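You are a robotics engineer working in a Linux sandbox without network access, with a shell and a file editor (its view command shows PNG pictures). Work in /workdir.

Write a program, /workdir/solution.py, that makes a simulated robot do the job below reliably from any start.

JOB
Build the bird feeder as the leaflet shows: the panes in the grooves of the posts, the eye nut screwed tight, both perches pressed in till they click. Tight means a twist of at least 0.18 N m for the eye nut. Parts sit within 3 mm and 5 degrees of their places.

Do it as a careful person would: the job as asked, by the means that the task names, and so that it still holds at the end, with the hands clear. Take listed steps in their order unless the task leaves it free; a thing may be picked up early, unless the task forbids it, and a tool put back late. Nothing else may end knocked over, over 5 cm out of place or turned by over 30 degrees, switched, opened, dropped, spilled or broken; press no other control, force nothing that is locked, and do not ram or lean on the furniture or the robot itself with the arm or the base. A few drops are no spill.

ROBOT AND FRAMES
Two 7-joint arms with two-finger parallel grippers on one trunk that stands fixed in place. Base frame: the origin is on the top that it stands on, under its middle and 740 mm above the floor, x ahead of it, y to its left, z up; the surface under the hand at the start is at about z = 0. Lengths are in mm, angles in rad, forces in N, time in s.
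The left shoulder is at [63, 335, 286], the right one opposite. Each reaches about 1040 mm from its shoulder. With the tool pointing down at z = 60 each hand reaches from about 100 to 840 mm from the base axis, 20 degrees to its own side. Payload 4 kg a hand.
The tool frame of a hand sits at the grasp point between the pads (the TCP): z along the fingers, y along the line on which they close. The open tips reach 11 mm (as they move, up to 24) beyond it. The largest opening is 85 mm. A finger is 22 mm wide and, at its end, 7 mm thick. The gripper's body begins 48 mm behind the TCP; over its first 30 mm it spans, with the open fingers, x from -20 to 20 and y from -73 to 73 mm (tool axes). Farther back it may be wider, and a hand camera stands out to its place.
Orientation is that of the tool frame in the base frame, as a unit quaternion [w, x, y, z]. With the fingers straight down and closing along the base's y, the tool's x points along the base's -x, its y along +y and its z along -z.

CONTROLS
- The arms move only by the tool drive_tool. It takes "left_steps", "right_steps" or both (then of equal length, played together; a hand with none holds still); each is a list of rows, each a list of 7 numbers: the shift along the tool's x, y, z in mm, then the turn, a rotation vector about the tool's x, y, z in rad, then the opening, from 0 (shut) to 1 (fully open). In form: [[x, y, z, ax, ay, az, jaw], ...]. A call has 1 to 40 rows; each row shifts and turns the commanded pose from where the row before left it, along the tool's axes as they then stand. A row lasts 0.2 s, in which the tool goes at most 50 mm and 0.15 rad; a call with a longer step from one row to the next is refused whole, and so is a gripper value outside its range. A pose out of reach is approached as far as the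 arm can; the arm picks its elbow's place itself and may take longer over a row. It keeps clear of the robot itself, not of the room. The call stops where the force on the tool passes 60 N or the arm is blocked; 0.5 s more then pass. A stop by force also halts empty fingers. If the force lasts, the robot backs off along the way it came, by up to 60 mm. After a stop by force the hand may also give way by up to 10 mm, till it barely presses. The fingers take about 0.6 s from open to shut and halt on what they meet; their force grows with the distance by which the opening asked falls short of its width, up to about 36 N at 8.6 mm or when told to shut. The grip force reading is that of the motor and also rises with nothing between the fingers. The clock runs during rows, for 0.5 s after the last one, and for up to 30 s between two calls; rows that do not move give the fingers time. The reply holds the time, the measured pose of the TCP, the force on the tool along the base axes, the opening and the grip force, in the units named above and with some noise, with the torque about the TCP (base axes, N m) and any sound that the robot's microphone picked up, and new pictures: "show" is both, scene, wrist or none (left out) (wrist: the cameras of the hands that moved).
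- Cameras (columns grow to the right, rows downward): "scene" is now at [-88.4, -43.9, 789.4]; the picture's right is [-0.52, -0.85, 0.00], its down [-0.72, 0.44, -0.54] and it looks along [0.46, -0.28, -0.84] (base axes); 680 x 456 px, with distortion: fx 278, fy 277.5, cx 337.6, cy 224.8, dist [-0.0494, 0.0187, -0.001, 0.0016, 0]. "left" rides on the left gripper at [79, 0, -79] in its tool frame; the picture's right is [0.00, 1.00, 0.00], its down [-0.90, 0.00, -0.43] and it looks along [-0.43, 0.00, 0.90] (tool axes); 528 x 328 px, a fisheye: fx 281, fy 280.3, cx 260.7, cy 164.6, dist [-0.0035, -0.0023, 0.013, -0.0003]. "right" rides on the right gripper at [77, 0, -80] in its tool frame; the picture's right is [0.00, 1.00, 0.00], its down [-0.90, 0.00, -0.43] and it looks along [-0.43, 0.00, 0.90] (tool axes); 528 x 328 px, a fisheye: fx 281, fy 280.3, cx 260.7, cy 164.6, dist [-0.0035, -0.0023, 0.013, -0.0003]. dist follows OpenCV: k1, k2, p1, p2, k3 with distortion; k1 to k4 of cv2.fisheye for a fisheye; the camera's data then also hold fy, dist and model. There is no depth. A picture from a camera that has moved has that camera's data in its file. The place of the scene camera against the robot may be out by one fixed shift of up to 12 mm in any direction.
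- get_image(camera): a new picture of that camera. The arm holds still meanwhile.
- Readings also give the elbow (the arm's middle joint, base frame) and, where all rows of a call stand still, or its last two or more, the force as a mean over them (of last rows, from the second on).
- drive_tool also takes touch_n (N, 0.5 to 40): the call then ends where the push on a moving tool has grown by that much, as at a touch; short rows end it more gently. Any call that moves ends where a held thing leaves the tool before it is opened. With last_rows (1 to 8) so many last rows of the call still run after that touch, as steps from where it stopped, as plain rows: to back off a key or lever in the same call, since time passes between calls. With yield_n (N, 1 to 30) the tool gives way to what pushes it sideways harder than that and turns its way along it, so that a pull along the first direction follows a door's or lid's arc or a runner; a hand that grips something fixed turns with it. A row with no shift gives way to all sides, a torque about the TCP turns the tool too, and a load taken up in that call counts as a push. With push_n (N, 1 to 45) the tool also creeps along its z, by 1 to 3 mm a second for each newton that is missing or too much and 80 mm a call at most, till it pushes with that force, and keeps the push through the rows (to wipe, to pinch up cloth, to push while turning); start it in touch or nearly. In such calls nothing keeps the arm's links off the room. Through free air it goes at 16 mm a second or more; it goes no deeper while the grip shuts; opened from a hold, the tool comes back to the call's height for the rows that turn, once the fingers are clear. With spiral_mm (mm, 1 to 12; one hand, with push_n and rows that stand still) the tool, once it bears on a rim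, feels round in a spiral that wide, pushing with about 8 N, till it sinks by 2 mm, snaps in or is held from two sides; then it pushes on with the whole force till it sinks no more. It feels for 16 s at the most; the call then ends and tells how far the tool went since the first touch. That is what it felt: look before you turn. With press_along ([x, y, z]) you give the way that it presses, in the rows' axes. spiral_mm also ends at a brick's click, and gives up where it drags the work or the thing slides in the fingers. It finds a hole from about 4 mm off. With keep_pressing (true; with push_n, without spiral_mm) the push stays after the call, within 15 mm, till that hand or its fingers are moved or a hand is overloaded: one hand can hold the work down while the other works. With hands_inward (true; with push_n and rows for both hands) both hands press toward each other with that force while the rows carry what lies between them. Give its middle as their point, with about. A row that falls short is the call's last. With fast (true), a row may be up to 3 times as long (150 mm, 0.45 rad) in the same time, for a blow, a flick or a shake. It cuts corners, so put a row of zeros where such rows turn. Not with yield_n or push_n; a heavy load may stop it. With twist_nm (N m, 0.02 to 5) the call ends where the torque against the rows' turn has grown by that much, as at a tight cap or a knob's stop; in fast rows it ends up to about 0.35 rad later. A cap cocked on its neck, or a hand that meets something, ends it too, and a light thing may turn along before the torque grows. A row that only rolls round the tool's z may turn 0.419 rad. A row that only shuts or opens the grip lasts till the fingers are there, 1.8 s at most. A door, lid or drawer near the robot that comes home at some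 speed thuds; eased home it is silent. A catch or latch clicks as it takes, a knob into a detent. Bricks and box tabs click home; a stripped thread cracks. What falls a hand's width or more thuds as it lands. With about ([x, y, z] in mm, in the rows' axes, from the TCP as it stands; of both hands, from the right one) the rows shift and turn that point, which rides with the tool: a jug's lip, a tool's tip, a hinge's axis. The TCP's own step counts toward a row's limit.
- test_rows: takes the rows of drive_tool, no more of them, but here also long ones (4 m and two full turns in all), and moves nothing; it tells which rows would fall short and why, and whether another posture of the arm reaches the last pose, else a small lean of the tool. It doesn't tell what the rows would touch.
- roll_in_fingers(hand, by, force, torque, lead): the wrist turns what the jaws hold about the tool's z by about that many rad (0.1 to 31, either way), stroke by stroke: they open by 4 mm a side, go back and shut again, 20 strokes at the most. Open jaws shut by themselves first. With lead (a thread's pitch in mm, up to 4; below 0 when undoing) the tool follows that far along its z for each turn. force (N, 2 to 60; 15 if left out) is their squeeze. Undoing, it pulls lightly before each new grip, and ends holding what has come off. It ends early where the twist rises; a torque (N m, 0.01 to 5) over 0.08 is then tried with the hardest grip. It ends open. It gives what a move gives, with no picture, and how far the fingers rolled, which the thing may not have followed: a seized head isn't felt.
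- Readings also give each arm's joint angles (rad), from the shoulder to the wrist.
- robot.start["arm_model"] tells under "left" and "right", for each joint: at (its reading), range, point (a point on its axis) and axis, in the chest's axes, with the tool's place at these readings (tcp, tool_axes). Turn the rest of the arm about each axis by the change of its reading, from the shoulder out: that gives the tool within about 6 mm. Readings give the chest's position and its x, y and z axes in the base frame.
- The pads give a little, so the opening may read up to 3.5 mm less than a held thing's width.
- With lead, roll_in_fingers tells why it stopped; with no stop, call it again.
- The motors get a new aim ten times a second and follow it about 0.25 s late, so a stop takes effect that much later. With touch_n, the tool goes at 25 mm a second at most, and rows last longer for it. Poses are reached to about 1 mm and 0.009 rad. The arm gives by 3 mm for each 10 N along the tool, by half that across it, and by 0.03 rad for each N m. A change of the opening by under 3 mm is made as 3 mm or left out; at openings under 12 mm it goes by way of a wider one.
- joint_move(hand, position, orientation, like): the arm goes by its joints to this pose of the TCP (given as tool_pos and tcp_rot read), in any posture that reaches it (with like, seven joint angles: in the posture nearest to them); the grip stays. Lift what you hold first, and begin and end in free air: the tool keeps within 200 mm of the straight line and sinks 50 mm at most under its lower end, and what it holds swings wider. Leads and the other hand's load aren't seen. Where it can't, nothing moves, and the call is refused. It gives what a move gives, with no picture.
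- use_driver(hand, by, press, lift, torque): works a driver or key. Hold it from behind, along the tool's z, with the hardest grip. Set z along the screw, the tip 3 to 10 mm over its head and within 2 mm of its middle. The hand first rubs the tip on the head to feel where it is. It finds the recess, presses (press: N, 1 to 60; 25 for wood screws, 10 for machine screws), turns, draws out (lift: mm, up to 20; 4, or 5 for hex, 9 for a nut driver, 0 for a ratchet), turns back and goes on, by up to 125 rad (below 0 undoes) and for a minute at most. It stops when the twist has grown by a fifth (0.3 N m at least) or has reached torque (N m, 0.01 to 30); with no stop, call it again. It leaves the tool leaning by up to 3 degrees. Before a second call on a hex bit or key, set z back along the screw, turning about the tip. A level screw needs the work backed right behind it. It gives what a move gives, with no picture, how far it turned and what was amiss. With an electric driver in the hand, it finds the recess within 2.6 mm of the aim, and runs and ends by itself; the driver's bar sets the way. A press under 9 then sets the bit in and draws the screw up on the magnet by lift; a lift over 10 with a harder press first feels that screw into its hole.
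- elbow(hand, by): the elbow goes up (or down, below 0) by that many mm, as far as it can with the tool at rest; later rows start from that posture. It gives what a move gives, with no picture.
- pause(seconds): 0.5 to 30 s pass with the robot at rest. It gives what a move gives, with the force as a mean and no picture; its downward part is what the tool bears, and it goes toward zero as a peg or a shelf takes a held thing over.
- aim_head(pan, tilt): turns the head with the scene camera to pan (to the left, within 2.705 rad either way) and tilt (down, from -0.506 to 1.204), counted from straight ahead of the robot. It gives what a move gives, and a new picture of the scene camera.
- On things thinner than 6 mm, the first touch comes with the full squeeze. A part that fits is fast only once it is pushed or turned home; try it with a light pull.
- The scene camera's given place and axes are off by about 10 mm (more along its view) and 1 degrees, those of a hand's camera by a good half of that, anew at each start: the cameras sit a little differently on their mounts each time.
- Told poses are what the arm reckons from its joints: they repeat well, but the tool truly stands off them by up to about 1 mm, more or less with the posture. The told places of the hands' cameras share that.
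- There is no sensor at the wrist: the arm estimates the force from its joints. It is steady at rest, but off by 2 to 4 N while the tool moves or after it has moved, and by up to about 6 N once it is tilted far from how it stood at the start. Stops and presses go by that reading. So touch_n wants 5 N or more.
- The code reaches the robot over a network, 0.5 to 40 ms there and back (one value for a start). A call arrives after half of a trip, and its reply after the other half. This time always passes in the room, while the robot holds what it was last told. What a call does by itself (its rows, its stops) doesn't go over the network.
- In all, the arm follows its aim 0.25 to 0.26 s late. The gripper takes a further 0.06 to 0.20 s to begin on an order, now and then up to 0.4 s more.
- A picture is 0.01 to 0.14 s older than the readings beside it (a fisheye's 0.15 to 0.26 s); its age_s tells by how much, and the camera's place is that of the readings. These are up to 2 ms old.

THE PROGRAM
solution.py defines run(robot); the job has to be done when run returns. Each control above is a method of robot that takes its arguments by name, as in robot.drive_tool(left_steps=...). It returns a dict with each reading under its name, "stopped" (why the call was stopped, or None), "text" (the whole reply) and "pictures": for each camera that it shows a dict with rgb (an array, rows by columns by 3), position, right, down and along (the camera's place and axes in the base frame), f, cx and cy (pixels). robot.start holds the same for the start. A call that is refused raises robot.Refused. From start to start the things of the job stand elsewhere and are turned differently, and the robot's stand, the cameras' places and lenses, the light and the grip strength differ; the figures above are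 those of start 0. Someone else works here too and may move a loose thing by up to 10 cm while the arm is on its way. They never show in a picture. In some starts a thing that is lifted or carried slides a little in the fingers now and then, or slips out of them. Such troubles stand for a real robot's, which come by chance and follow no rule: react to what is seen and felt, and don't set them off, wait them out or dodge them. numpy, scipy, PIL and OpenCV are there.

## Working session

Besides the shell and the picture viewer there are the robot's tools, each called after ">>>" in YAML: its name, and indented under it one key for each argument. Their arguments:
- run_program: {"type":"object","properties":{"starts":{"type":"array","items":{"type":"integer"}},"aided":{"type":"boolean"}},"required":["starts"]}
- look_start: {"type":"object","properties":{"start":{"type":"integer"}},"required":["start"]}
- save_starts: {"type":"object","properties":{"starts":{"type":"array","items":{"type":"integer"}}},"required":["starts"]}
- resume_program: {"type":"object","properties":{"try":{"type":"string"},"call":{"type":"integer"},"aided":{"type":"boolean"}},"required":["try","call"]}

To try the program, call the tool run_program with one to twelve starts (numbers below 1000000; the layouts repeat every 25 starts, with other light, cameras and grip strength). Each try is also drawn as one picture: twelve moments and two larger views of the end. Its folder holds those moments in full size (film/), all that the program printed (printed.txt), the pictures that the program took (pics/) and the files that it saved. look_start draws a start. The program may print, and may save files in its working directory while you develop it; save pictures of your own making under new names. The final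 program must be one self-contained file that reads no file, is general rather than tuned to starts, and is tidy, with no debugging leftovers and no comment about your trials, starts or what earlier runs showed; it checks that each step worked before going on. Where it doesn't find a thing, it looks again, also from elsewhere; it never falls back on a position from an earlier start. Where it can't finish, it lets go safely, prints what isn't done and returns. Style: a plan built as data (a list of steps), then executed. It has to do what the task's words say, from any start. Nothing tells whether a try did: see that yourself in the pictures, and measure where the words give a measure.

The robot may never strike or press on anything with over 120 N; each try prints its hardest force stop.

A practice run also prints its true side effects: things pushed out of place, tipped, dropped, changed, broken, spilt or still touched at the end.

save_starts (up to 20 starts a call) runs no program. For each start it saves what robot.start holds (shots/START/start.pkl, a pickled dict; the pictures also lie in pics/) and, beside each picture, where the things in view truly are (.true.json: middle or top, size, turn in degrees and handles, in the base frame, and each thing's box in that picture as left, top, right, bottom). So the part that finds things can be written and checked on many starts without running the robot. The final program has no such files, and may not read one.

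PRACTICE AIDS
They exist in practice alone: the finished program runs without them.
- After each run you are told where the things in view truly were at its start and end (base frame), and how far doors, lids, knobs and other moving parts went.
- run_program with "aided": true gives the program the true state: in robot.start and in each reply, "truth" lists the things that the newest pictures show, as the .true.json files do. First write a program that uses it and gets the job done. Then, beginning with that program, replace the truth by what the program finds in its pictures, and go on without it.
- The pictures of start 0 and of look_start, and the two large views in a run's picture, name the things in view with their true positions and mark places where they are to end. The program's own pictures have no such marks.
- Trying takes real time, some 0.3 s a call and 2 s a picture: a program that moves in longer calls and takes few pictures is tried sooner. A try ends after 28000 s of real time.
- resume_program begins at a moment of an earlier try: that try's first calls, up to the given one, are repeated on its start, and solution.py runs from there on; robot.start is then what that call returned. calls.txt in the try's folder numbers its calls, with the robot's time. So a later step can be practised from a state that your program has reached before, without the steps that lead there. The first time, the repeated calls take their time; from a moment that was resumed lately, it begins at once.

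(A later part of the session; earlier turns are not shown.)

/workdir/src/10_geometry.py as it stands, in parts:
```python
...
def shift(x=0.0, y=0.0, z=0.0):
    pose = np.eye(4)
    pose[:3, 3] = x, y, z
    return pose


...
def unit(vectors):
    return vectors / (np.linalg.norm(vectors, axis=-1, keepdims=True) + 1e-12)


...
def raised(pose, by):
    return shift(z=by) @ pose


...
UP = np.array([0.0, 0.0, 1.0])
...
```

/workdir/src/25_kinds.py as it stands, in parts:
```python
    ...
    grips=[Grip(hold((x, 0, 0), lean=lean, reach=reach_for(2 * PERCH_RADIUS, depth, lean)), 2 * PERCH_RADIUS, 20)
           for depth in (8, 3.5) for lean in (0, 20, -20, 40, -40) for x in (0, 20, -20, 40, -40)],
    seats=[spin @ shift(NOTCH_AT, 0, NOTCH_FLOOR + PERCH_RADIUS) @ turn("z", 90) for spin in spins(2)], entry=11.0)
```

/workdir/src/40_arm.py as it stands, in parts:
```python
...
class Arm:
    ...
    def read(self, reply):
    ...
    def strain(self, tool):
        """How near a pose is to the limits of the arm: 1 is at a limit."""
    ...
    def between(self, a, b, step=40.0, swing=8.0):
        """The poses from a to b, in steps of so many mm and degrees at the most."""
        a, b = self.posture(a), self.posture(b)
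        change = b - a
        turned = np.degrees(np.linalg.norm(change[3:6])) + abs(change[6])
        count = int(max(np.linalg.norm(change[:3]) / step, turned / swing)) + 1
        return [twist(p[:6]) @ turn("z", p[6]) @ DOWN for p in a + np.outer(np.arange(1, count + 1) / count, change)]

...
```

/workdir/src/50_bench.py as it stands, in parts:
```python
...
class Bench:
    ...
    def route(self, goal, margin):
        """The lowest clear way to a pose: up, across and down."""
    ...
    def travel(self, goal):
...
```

```bash
cd /workdir; cat src/40_arm.py src/50_bench.py src/55_looking.py
```

```text
# ---------------------------------------------------------------- the arms

class Trouble(Exception):
    """A step did not go as planned."""


class Dropped(Trouble):
    """What the hand held has left it."""


FULL_GAP, UPPER_ARM, FOREARM, WRIST_TO_TCP = 85.0, 421.0, 314.0, 309.5
CAMERA = shift(78, 0, -80) @ turn("y", -25.5) @ turn("z", 90)


def upright(place, yaw):
    """The tool pointing down; at yaw 0 its camera is on the robot's side."""
    return shift(*place) @ turn("z", yaw) @ DOWN


def looking(target, distance, yaw, pitch):
    """The tool's pose for a view of a point, along a heading and so far off the plumb line."""
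    camera = turn("z", yaw) @ turn("y", 25.5 - pitch) @ DOWN @ CAMERA
    camera[:3, 3] = target - distance * camera[:3, 2]
    return camera @ inv(CAMERA)


class Arm:
    """Rows count from the pose last asked for, which the arm only comes near: the aim keeps track of it."""

    def __init__(self, robot, side):
        self.robot, self.side = robot, side
        self.shoulder = np.array([60.0, 330.0 if side == "left" else -330.0, 286.0])
        self.mount, self.first_pictures, self.cast = np.zeros(6), [], None
        self.read(robot.start)
        self.aim, self.landings = self.pose, 1
        self.opening = min(self.gap, FULL_GAP)

    def read(self, reply):
        w, x, y, z = reply[f"{self.side}_tcp_rot"]
        self.pose = shift(*reply[f"{self.side}_tool_pos"])
        self.pose[:3, :3] = Rotation.from_quat([x, y, z, w]).as_matrix()
        self.gap = reply[f"{self.side}_finger_gap"]
        self.force = np.array(reply[f"{self.side}_wrist_force"])
        self.moment = np.array(reply[f"{self.side}_moment"])
        self.reply = reply
        return reply

    def strain(self, tool):
        """How near a pose is to the limits of the arm: 1 is at a limit."""
        along = tool[:3, 2]
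        span = tool[:3, 3] - WRIST_TO_TCP * along - self.shoulder
        length = np.linalg.norm(span)
        way = span / length
        ahead = (length ** 2 + UPPER_ARM ** 2 - FOREARM ** 2) / (2 * length)
        elbow = way * ahead + unit(UP - way * way[2]) * np.sqrt(max(UPPER_ARM ** 2 - ahead ** 2, 0))
        forearm = span - elbow
        bend, roll = angle_between(forearm, along), angle_between(np.cross(along, forearm), tool[:3, 1])
        return max((length - 500) / 228, (450 - length) / 170, (bend - 75) / 38, (45 - bend) / 33, roll / 168)

    def posture(self, tool):
        """Place, lean and yaw, with the yaw counted so that the wrist never turns through its stop."""
        along = tool[:3, 2]
        lean = unit(np.cross(along, UP)) * np.radians(angle_between(-UP, along))
        bearing = heading(tool[:3, 3] - WRIST_TO_TCP * along - self.shoulder)
        yaw = heading(-(twist(np.r_[0, 0, 0, -lean]) @ tool)[:3, 0])
        return np.r_[tool[:3, 3], lean, bearing + (yaw - bearing) % 360]

    def between(self, a, b, step=40.0, swing=8.0):
        """The poses from a to b, in steps of so many mm and degrees at the most."""
        a, b = self.posture(a), self.posture(b)
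        change = b - a
        turned = np.degrees(np.linalg.norm(change[3:6])) + abs(change[6])
        count = int(max(np.linalg.norm(change[:3]) / step, turned / swing)) + 1
        return [twist(p[:6]) @ turn("z", p[6]) @ DOWN for p in a + np.outer(np.arange(1, count + 1) / count, change)]

    def play(self, rows, **options):
        """Plays rows of steps with the present opening; returns why they stopped, if they did."""
        for first in range(0, len(rows), 40):
            batch = [[*map(float, row), float(self.opening / FULL_GAP)] for row in rows[first:first + 40]]
            stopped = self.read(self.robot.drive_tool(**{f"{self.side}_steps": batch}, **options))["stopped"]
            for row in batch:
                self.aim = self.aim @ twist(row)
            if stopped or "push_n" in options or self.error(self.aim) > 4:
                self.aim, self.landings = self.pose, 1
            elif np.any(rows):
                self.landings += 1
                self.aim = blend(self.aim, self.pose, max(1 / self.landings, 0.2))
            if stopped and "left the tool" in stopped:
                raise Dropped("the part slipped out of the fingers")
            if stopped:
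                return stopped
        return None

    def follow(self, poses, **options):
        return self.play([untwist(inv(a) @ b) for a, b in zip([self.aim] + poses, poses)], **options)

    def move(self, *goals, step=45.0, **options):
        """Goes through the goals in straight lines, coming to rest at each."""
        poses = [self.aim]
        for goal in goals:
            poses += self.between(poses[-1], goal, step) + [goal]
        return self.follow(poses[1:], **options)

    def press(self, way, force, rows=3, **options):
        """Creeps along a direction till the hand pushes with this force."""
        return self.play(np.zeros((rows, 6)), push_n=force, press_along=(way @ self.pose[:3, :3]).tolist(), **options)

    def error(self, goal):
        return np.linalg.norm(goal[:3, 3] - self.pose[:3, 3])

    def grip(self, opening):
        self.opening = opening
        self.play(np.zeros((1, 6)))

    def picture(self):
        self.play(np.zeros((1, 6)), show="wrist")
        picture = self.reply["pictures"][self.side]
        if len(self.first_pictures) < 3:
            self.first_pictures.append(picture)
            self.cast = table_tone(self.first_pictures)
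        return View(picture, self.pose, self.gap, self.mount, self.cast)


# ---------------------------------------------------------------- what stands where, and ways between it

LEFT, MIDDLE, RIGHT = (535.0, 60.0, 0.0), (525.0, -220.0, 0.0), (525.0, -500.0, 0.0)
PARKED = upright((330, 420, 330), 180)
CLEAR_HEIGHT, GOOD_ROOM, HOVER = 240.0, 6.0, 15.0


@dataclass(eq=False)
class Part:
    kind: Kind
    pose: np.ndarray
    lost: bool = True           # then its pose only tells where to look first
    seat: np.ndarray = None     # its pose in the floor's frame, once it is built in
    home: np.ndarray = None     # where it was found first

    @property
    def middle(self):
        return apply(self.pose, (self.kind.shape.low + self.kind.shape.high) / 2)


@dataclass(eq=False)
class Target:
    """Where a part is to go: a pose in the frame of the floor or of a board."""
    base: Part
    place: np.ndarray
    entry: float                # how far above that the part begins to engage
    short: float = 0.0          # how far above it the fingers have to let go

    @property
    def pose(self):
        return self.base.pose @ self.place


def backed_off(tool, by=45.0):
    return tool @ shift(z=-by)


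class Bench:
    def __init__(self, robot):
        self.arm, self.helper = Arm(robot, "right"), Arm(robot, "left")
        kit = [(FLOORS, 1, MIDDLE), (RACKS, 1, RIGHT), (POSTS, 4, RIGHT), (PANES, 4, RIGHT), (ROOFS, 1, LEFT),
               (CONES, 1, LEFT), (NUTS, 1, LEFT), (BOARDS, 1, LEFT), (PERCHES, 2, LEFT)]
        self.parts = [Part(kind, shift(*spot)) for kind, count, spot in kit for _ in range(count)]
        self.floor, self.rack, self.board = (self.loose(kind)[0] for kind in (FLOORS, RACKS, BOARDS))
        self.load = self.grip = self.in_hand = self.target = self.unchecked = None
        self.watching = False

    def loose(self, kind):
        return [part for part in self.parts if part.kind is kind and part.seat is None]

    def built(self, kind=None):
        return [part for part in self.parts if kind in (None, part.kind) and part.seat is not None]

    def put(self, part, pose):
        """Notes where a part is; what is built in goes with the floor."""
        part.pose, part.lost = pose, False
        if part.seat is not None:
            part.seat = inv(self.floor.pose) @ pose
        for each in self.built():
            each.pose = self.floor.pose @ each.seat

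    def things(self, *without):
        """The shapes and poses of all that is known, but for some parts."""
        if self.load is not None:
            self.load.pose = self.arm.pose @ self.in_hand
        return [(part.kind.shape, part.pose) for part in self.parts
                if not part.lost and part not in without] + [(LEAFLET, np.eye(4))]

    def obstacles(self, *without):
        return self.things(self.load, *without) + [(hand(self.helper.gap), self.helper.pose)]

    def room(self, tool, gap, obstacles, within, laden=False):
        """The least distance from the hand, and from its load if asked, to the table and the obstacles."""
        for shape, pose in [(hand(gap), tool)] + ([(self.load.kind.shape, tool @ self.in_hand)] if laden else []):
            within = min(within, (shape.skin @ pose[2, :3]).min() + pose[2, 3])
            back = inv(pose)
            for other, where in obstacles:
                if within > -1:
                    within = shape.gap(other, back @ where, within)
        return within

    def route(self, goal, margin):
        """The lowest clear way to a pose: up, across and down."""
        arm, obstacles = self.arm, self.obstacles()

        def room(pose):
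            return self.room(pose, arm.gap if self.load else max(arm.gap, arm.opening), obstacles, margin, bool(self.load))

        def lifts(end):
            free, least = [], min(room(end) - 2, margin / 2)
            for by in range(0, 330, 15):
                here = room(raised(end, by))
                if by and (here < least or arm.strain(raised(end, by)) > max(0.98, arm.strain(end))):
                    break
                free += [by] if by % 30 == 0 and here >= 0.8 * margin else []
            return free

        limit = max(1.0, arm.strain(arm.aim))
        for up, down in sorted(itertools.product(lifts(arm.aim), lifts(goal)), key=sum)[:60]:
            a, b = raised(arm.aim, up), raised(goal, down)
            poses = arm.between(a, b, 15.0, 6.0)
            poses = poses[2::4] + poses[::4] + poses[1::2]
            if all(arm.strain(pose) <= limit for pose in poses) and all(room(pose) >= 0.75 * margin for pose in poses):
                return [a] * (up > 0) + [b] * (down > 0) + [goal]
        return None

    def travel(self, goal):
        arm = self.arm
        route = self.route(goal, 14.0) or self.route(goal, 6.0)
        if route is None:
            raise Trouble("no clear way for the hand")
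        stopped = arm.move(*route, step=30.0 if self.load else 45.0)
        if not stopped and 1.5 < arm.error(goal) < 15:
            stopped = arm.move(goal)
        if stopped or arm.error(goal) > 5:
            raise Trouble(f"the hand did not get where it was sent ({stopped})")

    def hang(self):
        """How far the load hangs under the fingertips."""
        if self.load is None:
            return 0.0
        return max(self.arm.pose[2, 3] - 24 - apply(self.arm.pose @ self.in_hand, self.load.kind.shape.skin)[:, 2].min(), 0)

    def rise(self):
        """Goes straight up till the hand and its load clear the top of the rod, as far as that is free."""
        arm, obstacles = self.arm, self.obstacles()
        least = min(self.room(arm.aim, arm.gap, obstacles, 8.0) - 2, 3.0)
        goal = arm.aim
        while goal[2, 3] < CLEAR_HEIGHT + self.hang() and arm.strain(raised(goal, 10)) < 0.98 \
                and self.room(raised(goal, 10), arm.gap, obstacles, 8.0) >= least:
            goal = raised(goal, 10)
        if goal is not arm.aim:
            arm.move(goal, step=25.0)

    def park(self):
        if self.helper.error(PARKED) > 20:
            self.helper.move(raised(self.helper.aim, 80 * self.watching), PARKED)
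        self.watching = False

    def watch(self):
        """Sets the left hand where its camera sees the feeder from the side, if the right hand leaves it room."""
        post = looking(self.floor.pose[:3, 3] + (0, 0, 120), 330, -52, 74)
        if not self.watching or self.helper.error(post) > 25:
            obstacles = self.things() + [(hand(self.arm.gap), self.arm.pose)]
            if min(self.room(raised(post, by), FULL_GAP, obstacles, 25.0) for by in (0, 80)) < 25:
                return self.park()
            self.watching = True
            if self.helper.move(raised(post, 80), post):
                self.park()


# ---------------------------------------------------------------- keeping track of the parts

FLAT = (4, 4, 0.7, 0.1, 0.1, 3)


def views_round(bench, spot, distance, pitch):
    """Pictures of a place from three sides, as far as the hand gets there."""
    arm, views = bench.arm, []
    bearing, slant = heading(np.subtract(spot, arm.shoulder)), CHANCE.uniform(-8, 8)
    for yaw in (60, 180, 300)[::1 if arm.posture(arm.pose)[6] < bearing + 180 else -1]:
        tools = [looking(np.array(spot), distance + farther, bearing + yaw + slant + aside, pitch + steeper)
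                 for farther in (0, 50) for steeper in (0, 12, -12) for aside in (0, 30, -30)]
        for tool in sorted(tools, key=lambda tool: arm.strain(tool) > 0.95)[:8]:
            if arm.strain(tool) <= 0.95 and bench.route(tool, 14.0):
                bench.travel(tool)
                views.append(arm.picture())
                break
    if len(views) < 2:
        raise Trouble("the hand cannot get where it would see enough")
    return views


def look_over(bench, spot):
    """Pictures of a place from high up. Loose things that are not where they were count as lost."""
    bench.park()
    bench.rise()
    views = views_round(bench, (*spot[:2], 0), 360 + bench.hang(), 22)
    for part in bench.parts:
        near = np.linalg.norm((part.middle - spot)[:2]) < 130
        if near and part.seat is None and part is not bench.load and not part.lost:
            part.lost = not confirm(bench, part, views)
    return views


def confirm(bench, part, views, slack=None, poses=None):
    """Whether the pictures show a part near its pose, or near one of some others; if so its pose is mended."""
    slack = slack or ((3, 1, 1) if part.kind.grips else (4, 0.7, 0.1))
    others = bench.things(part, *(bench.built() if part is bench.floor and part.lost else ()))
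    pose, sure = recognise(part.kind, [part.pose] if poses is None else poses, views, slack, others)
    note("seen", part, pose, sure, views)
    if sure >= SURE:
        bench.put(part, nearest_turn(part.kind, pose, part.pose))
    return sure >= SURE


def nearest_turn(kind, pose, like):
    return max((pose @ spin for spin in kind.turns), key=lambda each: np.trace(like[:3, :3].T @ each[:3, :3]))


def holders(bench, kind, part):
    """The places in the rack that a part of this kind comes in, but for those that others take up."""
    places = {POSTS: [shift(x, y, RACK_TOP - TENON) for x, y in rack_holes()],
              PANES: [shift(x, y, BOARD_TOP) @ turn("z", 90) for x, y in pane_slots()]}.get(kind, [])
    taken = [other.pose[:3, 3] for other in bench.loose(kind) if other is not part and not other.lost]
    return [place for place in places
            if all(np.linalg.norm((bench.rack.pose @ place)[:3, 3] - other) > 12 for other in taken)]


def locate(bench, part, views, spot):
    """Whether the pictures of a place show a lost part: in its holder, standing elsewhere, or fallen."""
    kind = part.kind
    if part.home is None and any(confirm(bench, part, views, (1.5, 1, 2), [bench.rack.pose @ place])
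                                 for place in holders(bench, kind, part)):
        return True
    others = bench.things(*(bench.built() if part is bench.floor else ()))
    if part.home is None or not kind.grips:
        slack = (3, 2, 0.5) if kind.grips else (3, 0.3, 0.1)
        if confirm(bench, part, views, slack, guesses(kind, views, others, spot, 220, tumbled=False)):
            return True
    return bool(kind.grips) and confirm(bench, part, views, (3, 3, 3), guesses(kind, views, others, spot, 200, tumbled=True))


def find_parts(bench):
    """Looks for all that is lost: first where it is likeliest, then all along the table."""
    looks = []
    while any(part.lost for part in bench.parts):
        part = next(part for part in bench.parts if part.lost)
        for spot in [part.middle] + sorted((LEFT, MIDDLE, RIGHT), key=lambda spot: abs(spot[1] - part.middle[1])):
            spot = np.clip(spot, (430, -620, 0), (620, 150, 0))
            if all(np.linalg.norm(spot - seen) > 50 for seen, _ in looks):
                looks.append((spot, look_over(bench, spot)))
            spot, views = min(looks, key=lambda look: np.linalg.norm(look[0] - spot))
            if locate(bench, part, views, spot):
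                break
        else:
            raise Trouble(f"the {part.kind.name} is not to be seen")
        if part.home is None and part.kind.grips:
            part.home = part.pose
        elif part.kind.grips and part.pose[2, 2] < 0.98:
            part.lost = not confirm(bench, part, views_round(bench, part.middle, 190 + bench.hang(), 25), (2, 2, 2))
            if part.lost:
                raise Trouble(f"the {part.kind.name} is not where it seemed to be")


def calibrate(bench):
    """Finds the floor, and from views of it all round, where the right hand's camera truly sits."""
    arm, floor, slack = bench.arm, bench.floor, (10, 10, 0.1, 0.05, 0.05, 4)
    bench.rise()
    views, poses = views_round(bench, (*floor.pose[:2, 3], 0), 360, 22), []
    for view in views:
        pose, sure = recognise(FLOORS, guesses(FLOORS, [view], bench.things(floor), floor.pose[:3, 3], 250, False),
                               [view], (5, 8, 0.5), bench.things(floor))
        poses += [nearest_turn(FLOORS, pose, np.eye(4))] if sure >= SURE else []
    if poses:
        floor.pose = shift(*np.mean(poses, axis=0)[:2, 3]) @ turn("z", heading(poses[-1][:3, 0]))
    if len(poses) < len(views) or apart(FLOORS, poses[0], poses[-1]) > 45:
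        raise Trouble("the floor is not clearly seen")
    bench.put(floor, fit_mount(FLOOR, floor.pose, views, slack, bench.things(floor), poses)[0])

    def beside_rod(yaw):
        return shift(*floor.pose[:3, 3]) @ turn("z", yaw) @ upright((45, 0, 125), 0)

    yaws = (50, 140, 230, 320)[::1 if arm.posture(arm.pose)[6] < 180 else -1]
    bench.travel(raised(beside_rod(yaws[0]), 120))
    for last, yaw in zip((None, yaws[0]) + yaws[:-1], yaws[:1] + yaws):
        if last is not None:
            arm.follow([beside_rod(each) for each in np.linspace(last, yaw, 13)] if last != yaw
                       else arm.between(arm.aim, beside_rod(yaw)))
        views.append(arm.picture())
        if fit(FLOOR, floor.pose, views[-1:], (2, 2, 2, 0.5, 0.5, 1), bench.things(floor))[1] < 0.7:
            raise Trouble("the floor has moved")
    pose, share = fit_mount(FLOOR, floor.pose, views, slack, bench.things(floor), [floor.pose] * len(views))
    note("mount", arm.mount[:3], np.degrees(arm.mount[3:]), share)
    if share < 0.8:
        raise Trouble("the views of the floor do not agree")
    bench.put(floor, pose)


def feeder(bench):
    """The floor and all that is built on it as one shape, in the floor's frame."""
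    whole = Shape().add(FLOOR, np.eye(4))
    for part in bench.built():
        whole.add(part.kind.shape, part.seat)
    return whole


def sight(bench, base):
    """New pictures of the floor or a board, whose pose is mended. The left camera joins in if it is watching:
    it learns its own place from the feeder."""
    views = [bench.arm.picture()]
    with_it = bench.built() if base is bench.floor else []
    shape, others = feeder(bench) if with_it else base.kind.shape, bench.things(base, *with_it)
    pose, share = fit(shape, base.pose, views, FLAT, others)
    note("seen", base, pose, share, views)
    if share < SURE:
        base.lost = True
        raise Trouble(f"the {base.kind.name} is not where it was")
    bench.put(base, pose)
    if bench.watching and base is bench.floor:
        view, others = bench.helper.picture(), others + [(hand(bench.arm.gap), bench.arm.pose)]
        for slack in [(1.5, 1.5, 1.5, 0.3, 0.3, 0.3)] * bool(view.mount.any()) + [(9, 9, 9, 0.8, 0.8, 0.8)] * 2:
            seen, share = fit(shape, pose, [view], slack, others, pivot=shift(*apply(pose, (0, 0, 70))))
            note("side", view.n, share, untwist(inv(pose) @ seen)[:3])
            if share >= 0.7:
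                view.mount[:] = untwist(inv(view.told) @ pose @ inv(seen) @ view.camera)
                return views + [view]
    return views


def gauge_posts(bench, views):
    """Mends how the posts lean in their sockets."""
    for post in bench.built(POSTS):
        others = bench.things(post) + [(hand(bench.arm.gap), bench.arm.pose)]
        pose, share = fit(POST, post.pose, views, (0.1, 0.1, 0.2, 1.2, 1.2, 0.7), others, post.pose @ shift(z=TENON))
        if share >= SURE:
            bench.put(post, pose)
    note("leans", [lean_of(post) for post in bench.built(POSTS)])


def true_seat(part):
    """The seat that a built part is meant to have."""
    seat = min(part.kind.seats, key=lambda seat: np.linalg.norm(seat[:3, 3] - part.seat[:3, 3]))
    return nearest_turn(part.kind, seat, part.seat)


def lean_of(post):
    """How far the top of a post stands off its place, along the floor's x and y."""
    return (apply(post.seat, (0, 0, POST_LENGTH)) - apply(true_seat(post), (0, 0, POST_LENGTH)))[:2]


def sight_from_above(bench, spot):
    """Looks down on a place at the feeder from over the rod."""
    arm = bench.arm
    yaw = arm.posture(arm.pose)[6]
    tools = [shift(*spot[:2]) @ turn("z", yaw + more) @ upright((23, 0, height), 0)
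             for height in (CLEAR_HEIGHT, CLEAR_HEIGHT + 40) for more in (0, 30, -30, 70, -70)]
    obstacles = bench.obstacles()
    bench.travel(next((tool for tool in tools if arm.strain(tool) < 0.93
                       and bench.room(tool, arm.opening, obstacles, 13.0) > 12), tools[-1]))
    return sight(bench, bench.floor)
```

```bash
cd /workdir; cat src/60_handling.py src/70_steps.py src/80_plan.py; cat mock.py devtail.py devstate.py build.py
```

```text
# ---------------------------------------------------------------- taking a part and setting it in

def suitability(bench, tool, grip, obstacles, rise, at_least):
    """The room that a grip has at a pose and on its way there, less a toll for an awkward posture."""
    tool = backed_off(tool, 2.0 * grip.feel)
    strain = max(bench.arm.strain(pose) for pose in (tool, backed_off(tool), raised(tool, rise)))
    toll = 8 * max(strain - 0.6, 0) + 0.02 * angle_between(tool[:3, 2], -UP)
    way = [(tool, grip.opening), (tool, grip.width), (backed_off(tool, 20), grip.opening), (backed_off(tool), grip.opening)]
    room = GOOD_ROOM if strain < 0.95 else 0.0
    for pose, gap in way + [(raised(tool, share * rise), grip.width) for share in (0.3, 0.6, 1)]:
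        if room > max(at_least + toll, 0.5):
            room = bench.room(pose, gap, obstacles, room)
    return room - toll if room > max(at_least + toll, 0.5) else -np.inf


def best_turn(bench, part, pose, grip, rise):
    """Among the turns of a part that make no difference, the one that suits a grip best: its merit and pose."""
    obstacles, best = bench.obstacles(part), (-np.inf, None)
    for each in sorted((pose @ spin for spin in part.kind.turns), key=lambda each: (each @ grip.pose)[2, 2]):
        if (each @ grip.pose)[2, 2] < 0.1:
            merit = suitability(bench, each @ grip.pose, grip, obstacles, rise, best[0])
            best = (merit, each) if merit > best[0] else best
    return best


def best_target(bench, part, grip, targets):
    """The target that suits a grip best, with its merit. Earlier ones are liked better."""
    best = (-np.inf, None)
    for rank, target in enumerate(targets):
        for short in np.arange(0, part.kind.slides * (target.base is bench.floor) + 1, 6):
            merit, pose = best_turn(bench, part, raised(target.pose, short), grip, target.entry + HOVER - short)
            if pose is not None:
                merit -= 0.05 * short + 0.3 * rank
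                place = inv(target.base.pose) @ raised(pose, -short)
                best = (merit, Target(target.base, place, target.entry, short)) if merit > best[0] else best
                break
        if best[0] > 0.5 * GOOD_ROOM:
            break
    return best


def free_seats(bench, kind):
    """Those farthest from the rack come first."""
    taken = [true_seat(part)[:3, 3] for part in bench.built(kind)]
    seats = [seat for seat in kind.seats if not any(np.allclose(seat[:3, 3], other) for other in taken)]
    seats.sort(key=lambda seat: -(bench.floor.pose @ seat)[1, 3])
    return [Target(bench.floor, seat, kind.entry) for seat in seats]


def homes(bench, part):
    """Places where a part can be stood up to be taken afresh."""
    if part.kind.slender:
        places = [place @ spin for place in holders(bench, part.kind, part) for spin in spins(4 if part.kind is POSTS else 1)]
        return [Target(bench.rack, place, RACK_TOP - place[2, 3]) for place in places]
    return [Target(bench.board, inv(bench.board.pose) @ part.home @ spin, 0.0)
            for spin in spins(8 if part.kind is NUTS else 1)]


def choose_grip(bench, part):
    """A grip that takes a part and sets it in its seat or, failing that, at its home: the grip, the turn of the
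    part that it is meant for, and the target."""
    kind = part.kind
    for grips, targets in ((kind.grips, free_seats(bench, kind)), ([*kind.grips, *kind.spare_grips], homes(bench, part))):
        best = (-np.inf, None)
        for rank, grip in enumerate(grips):
            here, pose = best_turn(bench, part, part.pose, grip, 30.0)
            if here > best[0]:
                there, target = best_target(bench, part, grip, targets)
                merit = min(here, there) - 0.02 * rank
                best = (merit, (grip, pose, target)) if merit > best[0] else best
            if best[0] > 0.5 * GOOD_ROOM:
                break
        note("grip", best[0], *(best[1] and (best[1][1] @ best[1][0].pose, best[1][2].pose @ best[1][0].pose, best[1][2].short) or ()))
        if best[1]:
            return best[1]
    return None


def pick(bench, part):
    """Takes a part up after a close look at it; False if no grip fits."""
    arm = bench.arm
    for _ in range(4):
        choice = choose_grip(bench, part)
        if choice is None:
            return False
        grip, planned, target = choice
        part.pose, arm.opening = planned, max(grip.opening, min(arm.opening, 40))
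        bench.travel(backed_off(planned @ grip.pose))
        arm.opening = grip.opening
        if not confirm(bench, part, [arm.picture()], (3, 0.5, 1)):
            part.lost = True
            raise Trouble(f"the {part.kind.name} is not where it was seen")
        turned = twist(np.r_[0, 0, 0, untwist(inv(planned) @ part.pose)[3:] * part.kind.tells])
        part.pose = shift(*(part.pose - planned)[:3, 3]) @ planned @ turned
        if apart(part.kind, planned, part.pose) < 5:
            break
    tool = part.pose @ grip.pose
    stopped = arm.move(backed_off(tool, 35), backed_off(tool, 14), step=15.0)
    stopped = stopped or arm.move(backed_off(tool, -3.0 * grip.feel), step=1.5 if grip.feel else 4.0, touch_n=6)
    if stopped and grip.feel:
        arm.move(raised(arm.aim, 1.2))
    if arm.error(tool) < 6:
        arm.grip(0)
    note("gripped", arm.gap, untwist(inv(tool) @ arm.pose)[:3])
    if abs(arm.gap - grip.width) > 2.5:
        arm.grip(grip.opening)
        arm.move(backed_off(arm.aim), step=10.0)
        part.lost = True
        raise Trouble(f"the fingers missed the {part.kind.name}")
    bench.load, bench.grip, bench.in_hand, bench.target = part, grip, inv(grip.pose), target
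    arm.move(raised(arm.aim, 30), step=8.0)
    return True


def gauge_load(bench, views):
    """Finds how the load sits in the fingers: nearly as it did, or slid between the pads."""
    arm, part, shape = bench.arm, bench.load, bench.load.kind.shape
    others = bench.things(part) + [(hand(arm.gap), arm.pose)]
    found = [fit(shape, part.pose, views, slack, others, pivot=arm.pose @ shift(z=15))
             for slack in ((0.8, 0.6, 0.8, 0.4, 0.7, 0.4), (6, 0.6, 6, 0.4, 6, 0.4))]
    kept, slid = (support(shape, pose, views, others) for pose, _ in found)
    pose, share = found[int(slid > kept + 1 + 0.08 * abs(kept))]
    sure = sureness(shape, pose, share, views[:1], others) if not part.kind.slender else share
    note("held", part, pose, sure, views, kept, slid)
    if sure >= SURE:
        bench.in_hand = inv(arm.pose) @ pose
    return sure >= SURE


def mouth_of(bench):
    """Where the load should be as it begins to engage: a pane goes by the tops of its two posts."""
    target = bench.target
    pose = raised(target.pose, target.entry)
    if bench.load.kind is PANES and target.base is bench.floor:
        posts = sorted(bench.built(POSTS), key=lambda post: np.linalg.norm((post.seat - target.place)[:2, 3]))[:2]
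        tops = sorted(apply(inv(target.place) @ post.seat, (0, 0, POST_LENGTH)).tolist() for post in posts)
        pose = pose @ shift(*np.mean(tops, axis=0)[:2]) @ turn("z", heading(np.subtract(tops[1], tops[0])))
    return pose


def sight_in(bench):
    """Brings the load just above its target, going by pictures of both."""
    arm, part, base = bench.arm, bench.load, bench.target.base

    def hover():
        return raised(mouth_of(bench), HOVER) @ inv(bench.in_hand)

    for _ in range(4):
        if abs(arm.gap - bench.grip.width) > 2.5:
            raise Dropped(f"the {part.kind.name} is no longer between the pads")
        bench.travel(hover())
        if part.kind.slender and base is bench.floor:
            bench.watch()
        views = sight(bench, base)
        if part.kind is PANES and base is bench.floor:
            gauge_posts(bench, views)
        if gauge_load(bench, views) and np.abs(apply(hover() @ bench.in_hand, part.kind.shape.skin)
                                               - apply(arm.pose @ bench.in_hand, part.kind.shape.skin)).max() < 3:
            return True
    return False


def lower(bench):
    """Lowers the load into its target by touch; if it does not get there, lifts it out again and says so."""
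    arm, kind, target = bench.arm, bench.load.kind, bench.target
    goal, mouth = (pose @ inv(bench.in_hand) for pose in (target.pose, mouth_of(bench)))

    def height():
        return arm.pose[2, 3] - goal[2, 3]

    arm.move(raised(mouth, 4), step=10.0)
    stopped = arm.move(raised(mouth, -7), step=1.5, touch_n=6)
    note("entered", bool(stopped), height(), arm.force)
    if stopped and height() > max(target.entry - 5, 2) and kind is not PANES:
        arm.press(-UP, 8, spiral_mm=3)
        note("spiral", height(), arm.pose[:3, 3] - goal[:3, 3])
        goal = shift(*(arm.pose - goal)[:2, 3]) @ goal
    if height() < max(target.entry - 3, 2):
        if height() > target.short + 12:
            arm.move(raised(goal, target.short + 8 * (not target.short)), step=5.0, touch_n=8)
        if not target.short:
            arm.move(raised(goal, -8), step=1.5, touch_n=6)
        if not target.short and height() > 1.2:
            arm.press(-UP, 14)
        note("lowered", height(), arm.force)
        if -3 < height() - target.short < 2:
            return True
    arm.move(shift(*(arm.aim - mouth)[:2, 3]) @ raised(mouth, HOVER), step=12.0)
    return False


def let_go(bench):
    arm, part, target = bench.arm, bench.load, bench.target
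    arm.grip(bench.grip.opening)
    bench.load, part.pose = None, target.pose
    if target.base is bench.floor:
        part.seat, bench.unchecked = target.place, part
    arm.move(backed_off(arm.aim, 35), step=12.0)


def place(bench):
    """Sets the load in its target. If that fails again and again, its next target is its home."""
    part = bench.load
    for _ in range(3):
        if sight_in(bench) and lower(bench):
            return let_go(bench)
    home = best_target(bench, part, Grip(inv(bench.in_hand), bench.grip.width, bench.grip.opening), homes(bench, part))[1]
    bench.target = home or bench.target
    raise Trouble(f"the {part.kind.name} does not go in")


def inspect(bench):
    """Checks that the part set in last is in its seat; if not, it counts as lost."""
    part = bench.unchecked
    views = sight_from_above(bench, part.middle if part.kind is PERCHES else bench.floor.middle)
    seen = confirm(bench, part, views, (1.5, 1.5, 0.7))
    off = untwist(inv(true_seat(part)) @ part.seat)
    note("inspected", seen, off[:3], np.degrees(off[3:]))
    bench.unchecked = None
    if not seen or np.abs(off[:3]).max() > 2.5 or np.degrees(np.abs(off[3:] * part.kind.tells)).max() > 4:
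        part.seat, part.lost = None, not seen
        raise Trouble(f"the {part.kind.name} does not sit as it should")
    if part.kind.slender:
        gauge_posts(bench, views)


# ---------------------------------------------------------------- the steps

def straighten(bench):
    """Pushes leaning posts upright with the side of the shut fingers."""
    arm = bench.arm
    for _ in range(3):
        pushes = [(post, axis, lean) for post in bench.built(POSTS)
                  for axis, lean in enumerate(lean_of(post)) if abs(lean) > 1.4]
        for post, axis, lean in pushes:
            way = -np.sign(lean) * bench.floor.pose[:3, axis]
            top = apply(bench.floor.pose @ true_seat(post), (0, 0, POST_LENGTH + fingertip(0) - 9))
            aside = bench.floor.pose[:3, 1 - axis] * lean_of(post)[1 - axis]
            ends = [upright(top + aside - way * (POST_HALF + 10.7), heading(way) + yaw) for yaw in (0, 180)]
            end = min(ends, key=arm.strain)
            start = shift(*(-way * (abs(lean) + 5))) @ end
            if min(bench.room(tool, 0, bench.obstacles(post), 2.0) for tool in (start, end)) > 1:
                arm.grip(0)
                bench.travel(start)
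                note("push", axis, lean, arm.move(end, step=1.5, touch_n=10), arm.force)
                arm.move(start, raised(start, 20), step=10.0)
        if not pushes:
            return
        gauge_posts(bench, sight_from_above(bench, bench.floor.middle))


def install(bench, kind, count):
    """Sees to it that so many parts of a kind are in their seats."""
    for _ in range(4):
        find_parts(bench)
        if bench.unchecked:
            inspect(bench)
        if len(bench.built(kind)) >= count:
            return
        if bench.load is None:
            if kind in (PANES, ROOFS):
                straighten(bench)
            parts = sorted(bench.loose(kind), key=lambda part: (part.pose[2, 2] > 0.98,
                                                                np.linalg.norm(part.middle - bench.floor.middle)))
            if not kind.slender:
                bench.park()
            if not any(pick(bench, part) for part in parts):
                raise Trouble(f"no grip fits the {kind.name}")
        place(bench)
    raise Trouble(f"the {kind.name} is not in yet")


def withdraw(bench):
    bench.park()
    bench.rise()


# ---------------------------------------------------------------- the plan

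PLAN = [
    ("move the left hand aside", Bench.park),
    ("find the floor", calibrate),
    ("find the other parts", find_parts),
    ("set the seed cone over the rod", install, CONES, 1),
    *((f"set post {count} in its socket", install, POSTS, count) for count in (1, 2, 3, 4)),
    *((f"slide pane {count} into its grooves", install, PANES, count) for count in (1, 2, 3, 4)),
    ("set the roof on", install, ROOFS, 1),
    ("take the hands away", withdraw),
]
ATTEMPTS = 6


def carry_out(bench, title, action, *arguments):
    for _ in range(ATTEMPTS):
        try:
            action(bench, *arguments)
            return True
        except Trouble as trouble:
            print(f"{title}: {trouble}")
            if isinstance(trouble, Dropped) and bench.load:
                bench.things()
                bench.load.lost, bench.load = True, None
    return False


def run(robot):
    bench = Bench(robot)
    for number, step in enumerate(PLAN):
        if not carry_out(bench, *step):
            print("Not done:", "; ".join(title for title, *_ in PLAN[number:-1]))
            return
    print("The bird feeder is built.")
from tr import *
DEV=dict(calls=0,n=0,step=0)
exec(open('/workdir/devstate.py').read())
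import dev
def note(what,*a):
    if VERB[0]: print('  ',what,*[ps(x) if getattr(x,'shape',0)==(4,4) else x if not isinstance(x,(Part,list)) else '' for x in a])
VERB=[True]; dev.note=note
class R0:
    start=ld('/workdir/shots/0/start.pkl')
def bench_of(d):
    b=Bench(R0); restore(b,d['state']); return b
def truth_bench(s):
    V,T=load(s); b=Bench(R0); K=dict(floor=FLOORS,cone=CONES,post=POSTS,pane=PANES,roof=ROOFS,nut=NUTS,perch=PERCHES,rack=RACKS,tray=BOARDS)
    for k,P in T:
        p=[p for p in b.parts if p.kind is K[k] and p.lost][0]; p.pose=p.home=P; p.lost=False
    b.helper.pose=b.helper.aim=PARKED; b.arm.pose=b.arm.aim=V[13].tool
    return b
def go(b,T):
    t=time.time(); r=b.route(T,14.0); m=14
    if r is None: r=b.route(T,6.0); m=6
    lifts=None if r is None else (round(r[0][2,3]-b.arm.aim[2,3]) if len(r)>1 else 0,len(r))
    b.arm.pose=b.arm.aim=T; return '%s m%d %.1fs'%(lifts,m,time.time()-t)
def simulate(b,kind,part=None):
    part=part or min(b.loose(kind),key=lambda p:np.linalg.norm(p.middle-b.floor.middle)); t=time.time(); c=choose_grip(b,part); t=time.time()-t
    if c is None: return 'NO GRIP'
    g,P,tg=c; part.pose=P; b.arm.opening=b.arm.gap=g.opening; o=[go(b,backed_off(P@g.pose))]
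    b.load,b.grip,b.in_hand,b.target=part,g,inv(g.pose),tg; b.arm.gap=g.width; b.arm.pose=b.arm.aim=raised(P@g.pose,30)
    o.append(go(b,raised(mouth_of(b),HOVER)@g.pose)); b.load=None; part.pose=tg.pose
    if tg.base is b.floor: part.seat=tg.place
    b.arm.gap=g.opening; b.arm.pose=b.arm.aim=backed_off(raised(tg.pose,tg.short)@g.pose,35)
    return 'g%d %.1fs %s short %d %s'%(([*kind.grips,*kind.spare_grips]).index(g),t,'seat' if tg.base is b.floor else 'HOME',tg.short,' '.join(o))
if __name__=='__main__':
    VERB[0]=len(sys.argv)==2
    for s in ([int(a) for a in sys.argv[1:]] or S12):
        b=truth_bench(s); print('start',s)
        for kind in [CONES]+[POSTS]*4+[PANES]*4+[ROOFS,NUTS,PERCHES,PERCHES]:
            b.helper.pose=looking(b.floor.pose[:3,3]+(0,0,120),330,-52,74) if kind.slender else PARKED
            r=simulate(b,kind)
            if VERB[0] or 'None' in r or 'NO' in r or 'HOME' in r or 'm6' in r: print(kind.name,r)


# ---- DEV
import pickle, time as _time, builtins, traceback
DEV = dict(n=0, calls=0, truth=None, t=0, step=0)
np.set_printoptions(precision=2, suppress=True, linewidth=200)
_LOG = open('log.txt', 'w')
def log(*a): builtins.print(*a, file=_LOG, flush=True)
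def print(*a): log('!!', *a); builtins.print(*a)
def ps(T): return '%s %s' % (T[:3, 3].round(2), Rotation.from_matrix(T[:3, :3]).as_euler('xyz', degrees=True).round(1))
def note(what, *a):
    if what in ("seen", "held"):
        part, pose, share, views = a[:4]
        if pose is None: return log('   %s %s: none' % (what, part.kind.name))
        d = untwist(inv(part.pose) @ nearest_turn(part.kind, pose, part.pose))
        return log('   %s %s v%s %.2f moved %s %s -> %s' % (what, part.kind.name, [v.n for v in views], share, d[:3], np.degrees(d[3:]).round(1), ps(pose)), *np.round(a[4:], 1))
    log('  ', what, *[ps(x) if getattr(x, 'shape', 0) == (4, 4) else np.array(x).round(1).tolist() if isinstance(x, list) else round(x, 2) if isinstance(x, float) else x for x in a])
class Spy:
    def __init__(s, r): s._r = r; s.start = r.start; s.Refused = r.Refused
    def __getattr__(s, k):
        f = getattr(s._r, k)
        def g(**kw):
            o = f(**kw); DEV['calls'] += 1; DEV['t'] = o.get('t', DEV.get('t'))
            if o.get('truth'): DEV['truth'] = o['truth']
            x = [l for l in o['text'].split('\n') if any(w in l.lower() for w in ('sound', 'heard', 'click', 'thud', 'stop', 'short'))]
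            x = [l for l in x if 'changed by as much as was asked' not in l]
            if x: log('      [%d t%.0f]' % (DEV['calls'], DEV['t']), ' | '.join(x))
            return o
        return g
_picture = Arm.picture
def _pic(self):
    v = _picture(self); v.n = DEV['n']; DEV['n'] += 1
    pickle.dump(dict(pic=self.reply['pictures'][self.side], tool=v.tool, gap=v.gap, mount=self.mount.copy(), cast=self.cast, truth=self.reply.get('truth'), call=DEV['calls'], side=self.side, state=state(DEV['bench'])), open('v%03d.pkl' % v.n, 'wb'))
    return v
Arm.picture = _pic
DEVSTATE
def run(robot):
    robot = Spy(robot); bench = DEV['bench'] = Bench(robot)
    first = 0
    if STATE is not None:
        s = pickle.loads(STATE); restore(bench, s); first = s['step']; DEV.update(calls=s['calls'], n=s['n'])
    try:
        for i, step in list(enumerate(PLAN))[first:LAST]:
            DEV['step'] = i
            log('STEP', i, step[0], 'after call', DEV['calls'], 't', DEV.get('t'), 'cpu %.0f' % _time.process_time())
            pickle.dump(dict(state=state(bench)), open('s%02d.pkl' % i, 'wb'))
            if not carry_out(bench, *step):
                print('GAVE UP at', i, step[0]); bench.arm.picture(); break
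        else:
            DEV['step'] = i + 1; pickle.dump(dict(state=state(bench)), open('s%02d.pkl' % (i + 1), 'wb')); print('END after call', DEV['calls'], 'cpu %.0f' % _time.process_time())
    except Exception:
        log(traceback.format_exc()); builtins.print('CRASH', traceback.format_exc()[-600:])
ALL = [FLOORS, CONES, POSTS, PANES, ROOFS, NUTS, PERCHES, RACKS, BOARDS]
def state(b):
    b.things(); ix = lambda p: None if p is None else b.parts.index(p); cp = lambda x: None if x is None else x.copy(); t = b.target
    return dict(parts=[(ALL.index(p.kind), p.pose.copy(), cp(p.seat)) for p in b.parts if not p.lost], all=[(p.pose.copy(), p.lost, cp(p.seat), cp(p.home)) for p in b.parts],
                load=ix(b.load), in_hand=b.in_hand, unchecked=ix(b.unchecked), watching=b.watching, grip=b.grip and (b.grip.pose, b.grip.width, b.grip.opening, b.grip.feel), target=t and (ix(t.base), t.place, t.entry, t.short),
                arms=[(a.mount.copy(), a.cast, a.opening, a.aim, a.landings, a.pose, a.gap) for a in (b.arm, b.helper)], calls=DEV['calls'], n=DEV['n'], step=DEV['step'])
def restore(b, s):
    for p, q in zip(b.parts, s['all']): p.pose, p.lost, p.seat, p.home = q
    at = lambda i: None if i is None else b.parts[i]
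    b.load, b.in_hand, b.unchecked, b.watching = at(s['load']), s['in_hand'], at(s['unchecked']), s['watching']
    b.grip = s['grip'] and Grip(*s['grip']); b.target = s['target'] and Target(at(s['target'][0]), *s['target'][1:])
    for a, q in zip((b.arm, b.helper), s['arms']):
        a.mount[:], a.cast, a.opening, a.aim, a.landings, a.pose, a.gap = q
        if a.cast is not None: a.first_pictures = [None] * 3
import sys,glob,pickle,re
# usage: build.py [last|- [statefile|- [extra.py]]]   |  build.py final
s=''.join(open(f).read() for f in sorted(glob.glob('/workdir/src/[1-8]*.py')))
a=sys.argv[1:]
if a[:1]!=['final']:
    s+=open('/workdir/devtail.py').read().replace('DEVSTATE',open('/workdir/devstate.py').read())
    s+='LAST = %s\n'%(a[0] if a and a[0]!='-' else None)
    st=None
    if len(a)>1 and a[1]!='-':
        st=pickle.load(open(a[1],'rb'))['state']; print('resume at call',st['calls']); st=pickle.dumps(st)
    s+='STATE = %r\n'%st
    for f in a[2:]: s+=open(f).read()
else:
    s=re.sub(r'(?m)^ *note\(.*\)\n','',s)
    assert 'note(' not in s
compile(s,'solution.py','exec')
open('/workdir/solution.py','w').write(s)
```

```bash
cd /workdir; python3 - <<'E'
import re
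p='src/25_kinds.py'; s=open(p).read()
s=s.replace("for depth in (8, 3.5) for lean in (0, 20, -20, 40, -40) for x in (0, 20, -20, 40, -40)],","for depth in (8, 3.5) for lean in (0, 45, -45, 55, -55) for x in (0, 15, -15, 30, -30)],")
open(p,'w').write(s)
E
cat dev.py tr.py | head -60; timeout 550 python3 mock.py 7 2>&1 | tail -12
```

```text
import glob,pickle,os,sys,time
_src=''.join(open(f).read() for f in sorted(glob.glob('/workdir/src/[1-8]*.py')))
exec(compile(_src,'SRC','exec'))
np.set_printoptions(precision=2,suppress=True,linewidth=170)
def ld(f): return pickle.load(open(f,'rb'))
def oldview(f,mount):
    d=ld(f); T=shift(*d['p']); T[:3,:3]=d['R']; return View(d['pic'],T,d['gap'],mount)
def show(view,items,sc=3,crop=True,reach=1.5,pad=12):
    im=cv2.resize(view.rgb[:,:,::-1].clip(0,255).astype(np.uint8),None,fx=sc,fy=sc,interpolation=cv2.INTER_CUBIC); al=[]
    for i,(sh,po) in enumerate(items):
        P,px,n,l=view.outline(sh,po,items[:i]+items[i+1:])
        if not len(px): continue
        off,cl=view.edges(px,n,reach); al.append(px)
        for p,o,c in zip(px,off,cl):
            cv2.circle(im,tuple(int(round(a*16)) for a in (p+.5)*sc-.5),20,(0,255,0) if abs(o)<.5 and c>.15 else (0,255,255) if abs(o)<1.2 and c>.15 else (255,0,255),-1,cv2.LINE_AA,4)
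    if crop and al:
        a=np.vstack(al); lo=((a.min(0)-pad).clip(0)*sc).astype(int); hi=((a.max(0)+pad)*sc).astype(int); im=im[lo[1]:hi[1],lo[0]:hi[0]]
    return im
def sheet(ims,out='/workdir/v/a.png',W=1600):
    rows=[];cur=[]
    for im in ims:
        if cur and sum(i.shape[1] for i in cur)+im.shape[1]>W: rows.append(cur);cur=[]
        cur.append(im[:,:W])
    rows.append(cur)
    R=[]
    for r in rows:
        h=max(i.shape[0] for i in r); x=np.hstack([np.pad(i,((0,h-i.shape[0]),(0,0),(0,0))) for i in r]); R.append(x)
    w=max(x.shape[1] for x in R)
    cv2.imwrite(out,np.vstack([np.pad(x,((0,0),(0,w-x.shape[1]),(0,0))) for x in R]))
def ps(T): return '%s rpy %s'%(T[:3,3].round(2),Rotation.from_matrix(T[:3,:3]).as_euler('xyz',degrees=True).round(2))
from vv import *
KINDS = {"bird feeder floor": 'floor', "seed cone": 'cone', "grooved post": 'post', "feeder pane": 'pane', "feeder roof": 'roof', "eye nut": 'nut', "round perch": 'perch', "cream parts board":'board'}
SH=dict(floor=FLOOR,cone=CONE,post=POST,pane=PANE,roof=ROOF,nut=NUT,perch=PERCH,rack=RACK,tray=BOARD)
def tposes(views):
    T={}
    for v in views:
        for t in v.d['truth'] or []:
            if t['name'] in KINDS: T[(t['name'],tuple(np.round(np.array(t['centre'])/8)))]=t
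    out=[]
    for t in T.values():
        k=KINDS[t['name']]; x,y,z=t['centre']
        if k=='board': k='rack' if y<-200 else 'tray'
        if k in('floor','rack','tray'): P=shift(x,y,0)@turn('z',t['yaw']-90)
        elif k=='perch': P=shift(x,y,z)@turn('z',t['yaw'])
        elif k=='pane': P=shift(x,y,z)@turn('z',t['yaw'])@turn('x',t['tilt'])@shift(z=-50)
        else: P=shift(x,y,t['foot_top_z'][0]-(0.5 if k=='post' else 0))@turn('z',t['yaw'])
        if not any(k==a and np.linalg.norm(P[:3,3]-b[:3,3])<5 for a,b in out): out.append((k,P))
    return out
S12=[3,4,5,6,7,8,10,13,17,20,22,24]
def load(s,cal=True):
    V=[lv('012_start%d'%s,n) for n in range(16)]
    m=np.zeros(6); ml=np.zeros(6)
    if cal: m[:]=ld('/workdir/mounts12.pkl')[s]
    c=table_tone([v.d['pic'] for v in V[:3]])
    for v in V[:14]: v.tones=tones_of(cv2.GaussianBlur(v.rgb,(0,0),0.9))-c
    for v in V: v.mount=m if v.d['side']=='right' else ml
    return V,tposes(V)
   grip 4.049997708066984 [ 535.14 -599.    117.92] rpy [177.   0. -90.] [ 505.09 -253.93  140.  ] rpy [180.   0. -85.] 0
pane g0 0.0s seat short 0 (30, 2) m14 0.1s (170, 2) m14 0.2s
   grip 4.049997708066702 [ 435.14 -599.    117.92] rpy [177.   0. -90.] [ 574.93 -271.91  140.  ] rpy [180.   0.   5.] 0
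pane g0 0.0s seat short 0 (30, 2) m14 0.1s (140, 2) m14 0.1s
   grip 5.794673741186489 [478. 135.  80.] rpy [180.   0.  -3.] [ 549. -228.  199.] rpy [180.   0. -85.] 0.0
roof g0 0.0s seat short 0 (90, 2) m14 0.1s (238, 2) m14 0.1s
   grip 5.9999977080669495 [501.  -7.  48.] rpy [180.   0.  87.] [ 549. -228.  235.] rpy [180.   0.   5.] 0.0
eye nut g0 0.1s seat short 0 (30, 3) m14 0.1s (208, 2) m14 0.1s
   grip 2.1098353124727054 [606.29  82.26  42.81] rpy [-180.   45.  -93.] [ 426.03 -186.75   45.89] rpy [140.77  37.76  68.43] 0.0
perch g34 5.2s seat short 0 (30, 3) m14 0.1s (299, 2) m6 1.2s
   grip -0.8281582503355729 [657.08  94.29  36.24] rpy [-180.   55.  -93.] [ 659.79 -255.21   42.24] rpy [180.  55. -85.] 0.0
perch g17 2.8s seat short 0 (120, 3) m14 0.2s None m6 0.2s
```

View /workdir/start0/pics/000_scene.png

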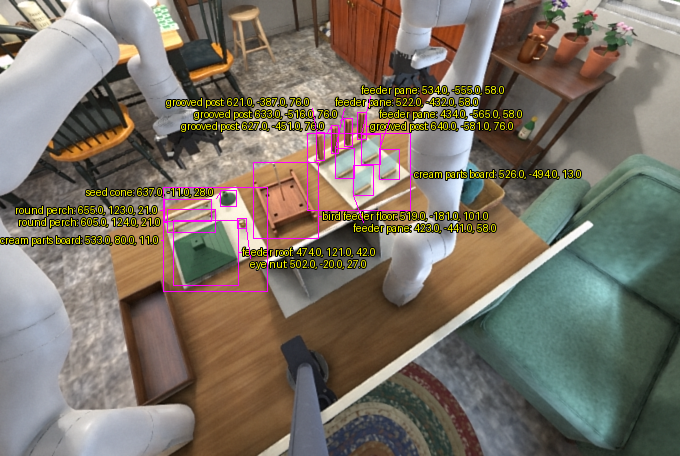

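```bash
cd /workdir; python3 - <<'E'
p='src/50_bench.py'; s=open(p).read()
a=s.index("    def route(self, goal, margin):"); b=s.index("    def travel(self, goal):")
s=s[:a]+'''    def route(self, goal, margin):
        """The shortest clear way to a pose: up, across and down, if need be with a step aside at either end."""
        arm, obstacles = self.arm, self.obstacles()
        limit = max(1.0, arm.strain(arm.aim))

        def room(pose):
            return self.room(pose, arm.gap if self.load else max(arm.gap, arm.opening), obstacles, margin, bool(self.load))

        def clear(a, b, least):
            poses = arm.between(a, b, 15.0, 6.0)
            poses = poses[2::4] + poses[::4] + poses[1::2]
            return all(arm.strain(pose) <= limit for pose in poses) and all(room(pose) >= least for pose in poses)

        def exits(end, asides):
            """Ways from a pose to the open air: the length of each, and its corners."""
            least = min(room(end) - 2, margin / 2)
            outward = unit((end - self.floor.pose)[:3, 3] * (1, 1, 0))
            for aside in [0 * UP, 70 * outward, -90 * end[:3, 2]][:1 + 2 * asides]:
                corners = [end] + [shift(*aside) @ end] * bool(aside.any())
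                for by in range(0, 330, 30):
                    pose = raised(corners[-1], by)
                    if not clear(raised(pose, -30) if by else end, pose, least):
                        break
                    if room(pose) >= 0.8 * margin:
                        yield by + 2 * np.linalg.norm(aside), corners + [pose] * (by > 0)

        for asides in (False, True):
            pairs = itertools.product(exits(arm.aim, asides), exits(goal, asides))
            for (_, out), (_, back) in sorted(pairs, key=lambda pair: pair[0][0] + pair[1][0])[:400]:
                if clear(out[-1], back[-1], 0.75 * margin):
                    return out[1:] + back[::-1]
        return None

'''+s[b:]
open(p,'w').write(s)
p='src/25_kinds.py'; s=open(p).read()
s=s.replace("for depth in (8, 3.5) for lean in (0, 45, -45, 55, -55) for x in (0, 15, -15, 30, -30)],","for lean in (0, 40, -40, 55, -55) for x in (0, 15, -15, 30, -30) for depth in (8, 3.5)],")
open(p,'w').write(s)
E
timeout 550 python3 mock.py 7 2>&1 | tail -5
```

```text
eye nut g0 0.1s seat short 0 (30, 3) m14 0.1s (208, 2) m14 0.2s
   grip 4.351215251401155 [606.44  85.13  43.57] rpy [-180.   40.  -93.] [ 425.9  -189.65   46.54] rpy [143.    33.83  72.24] 0.0
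perch g19 2.3s seat short 0 (30, 2) m14 0.1s (299, 2) m14 0.9s
   grip -1.1681582503355727 [657.08  94.29  36.24] rpy [-180.   55.  -93.] [ 659.79 -255.21   42.24] rpy [180.  55. -85.] 0.0
perch g34 2.9s seat short 0 (120, 3) m14 0.3s (90, 4) m14 0.7s
```

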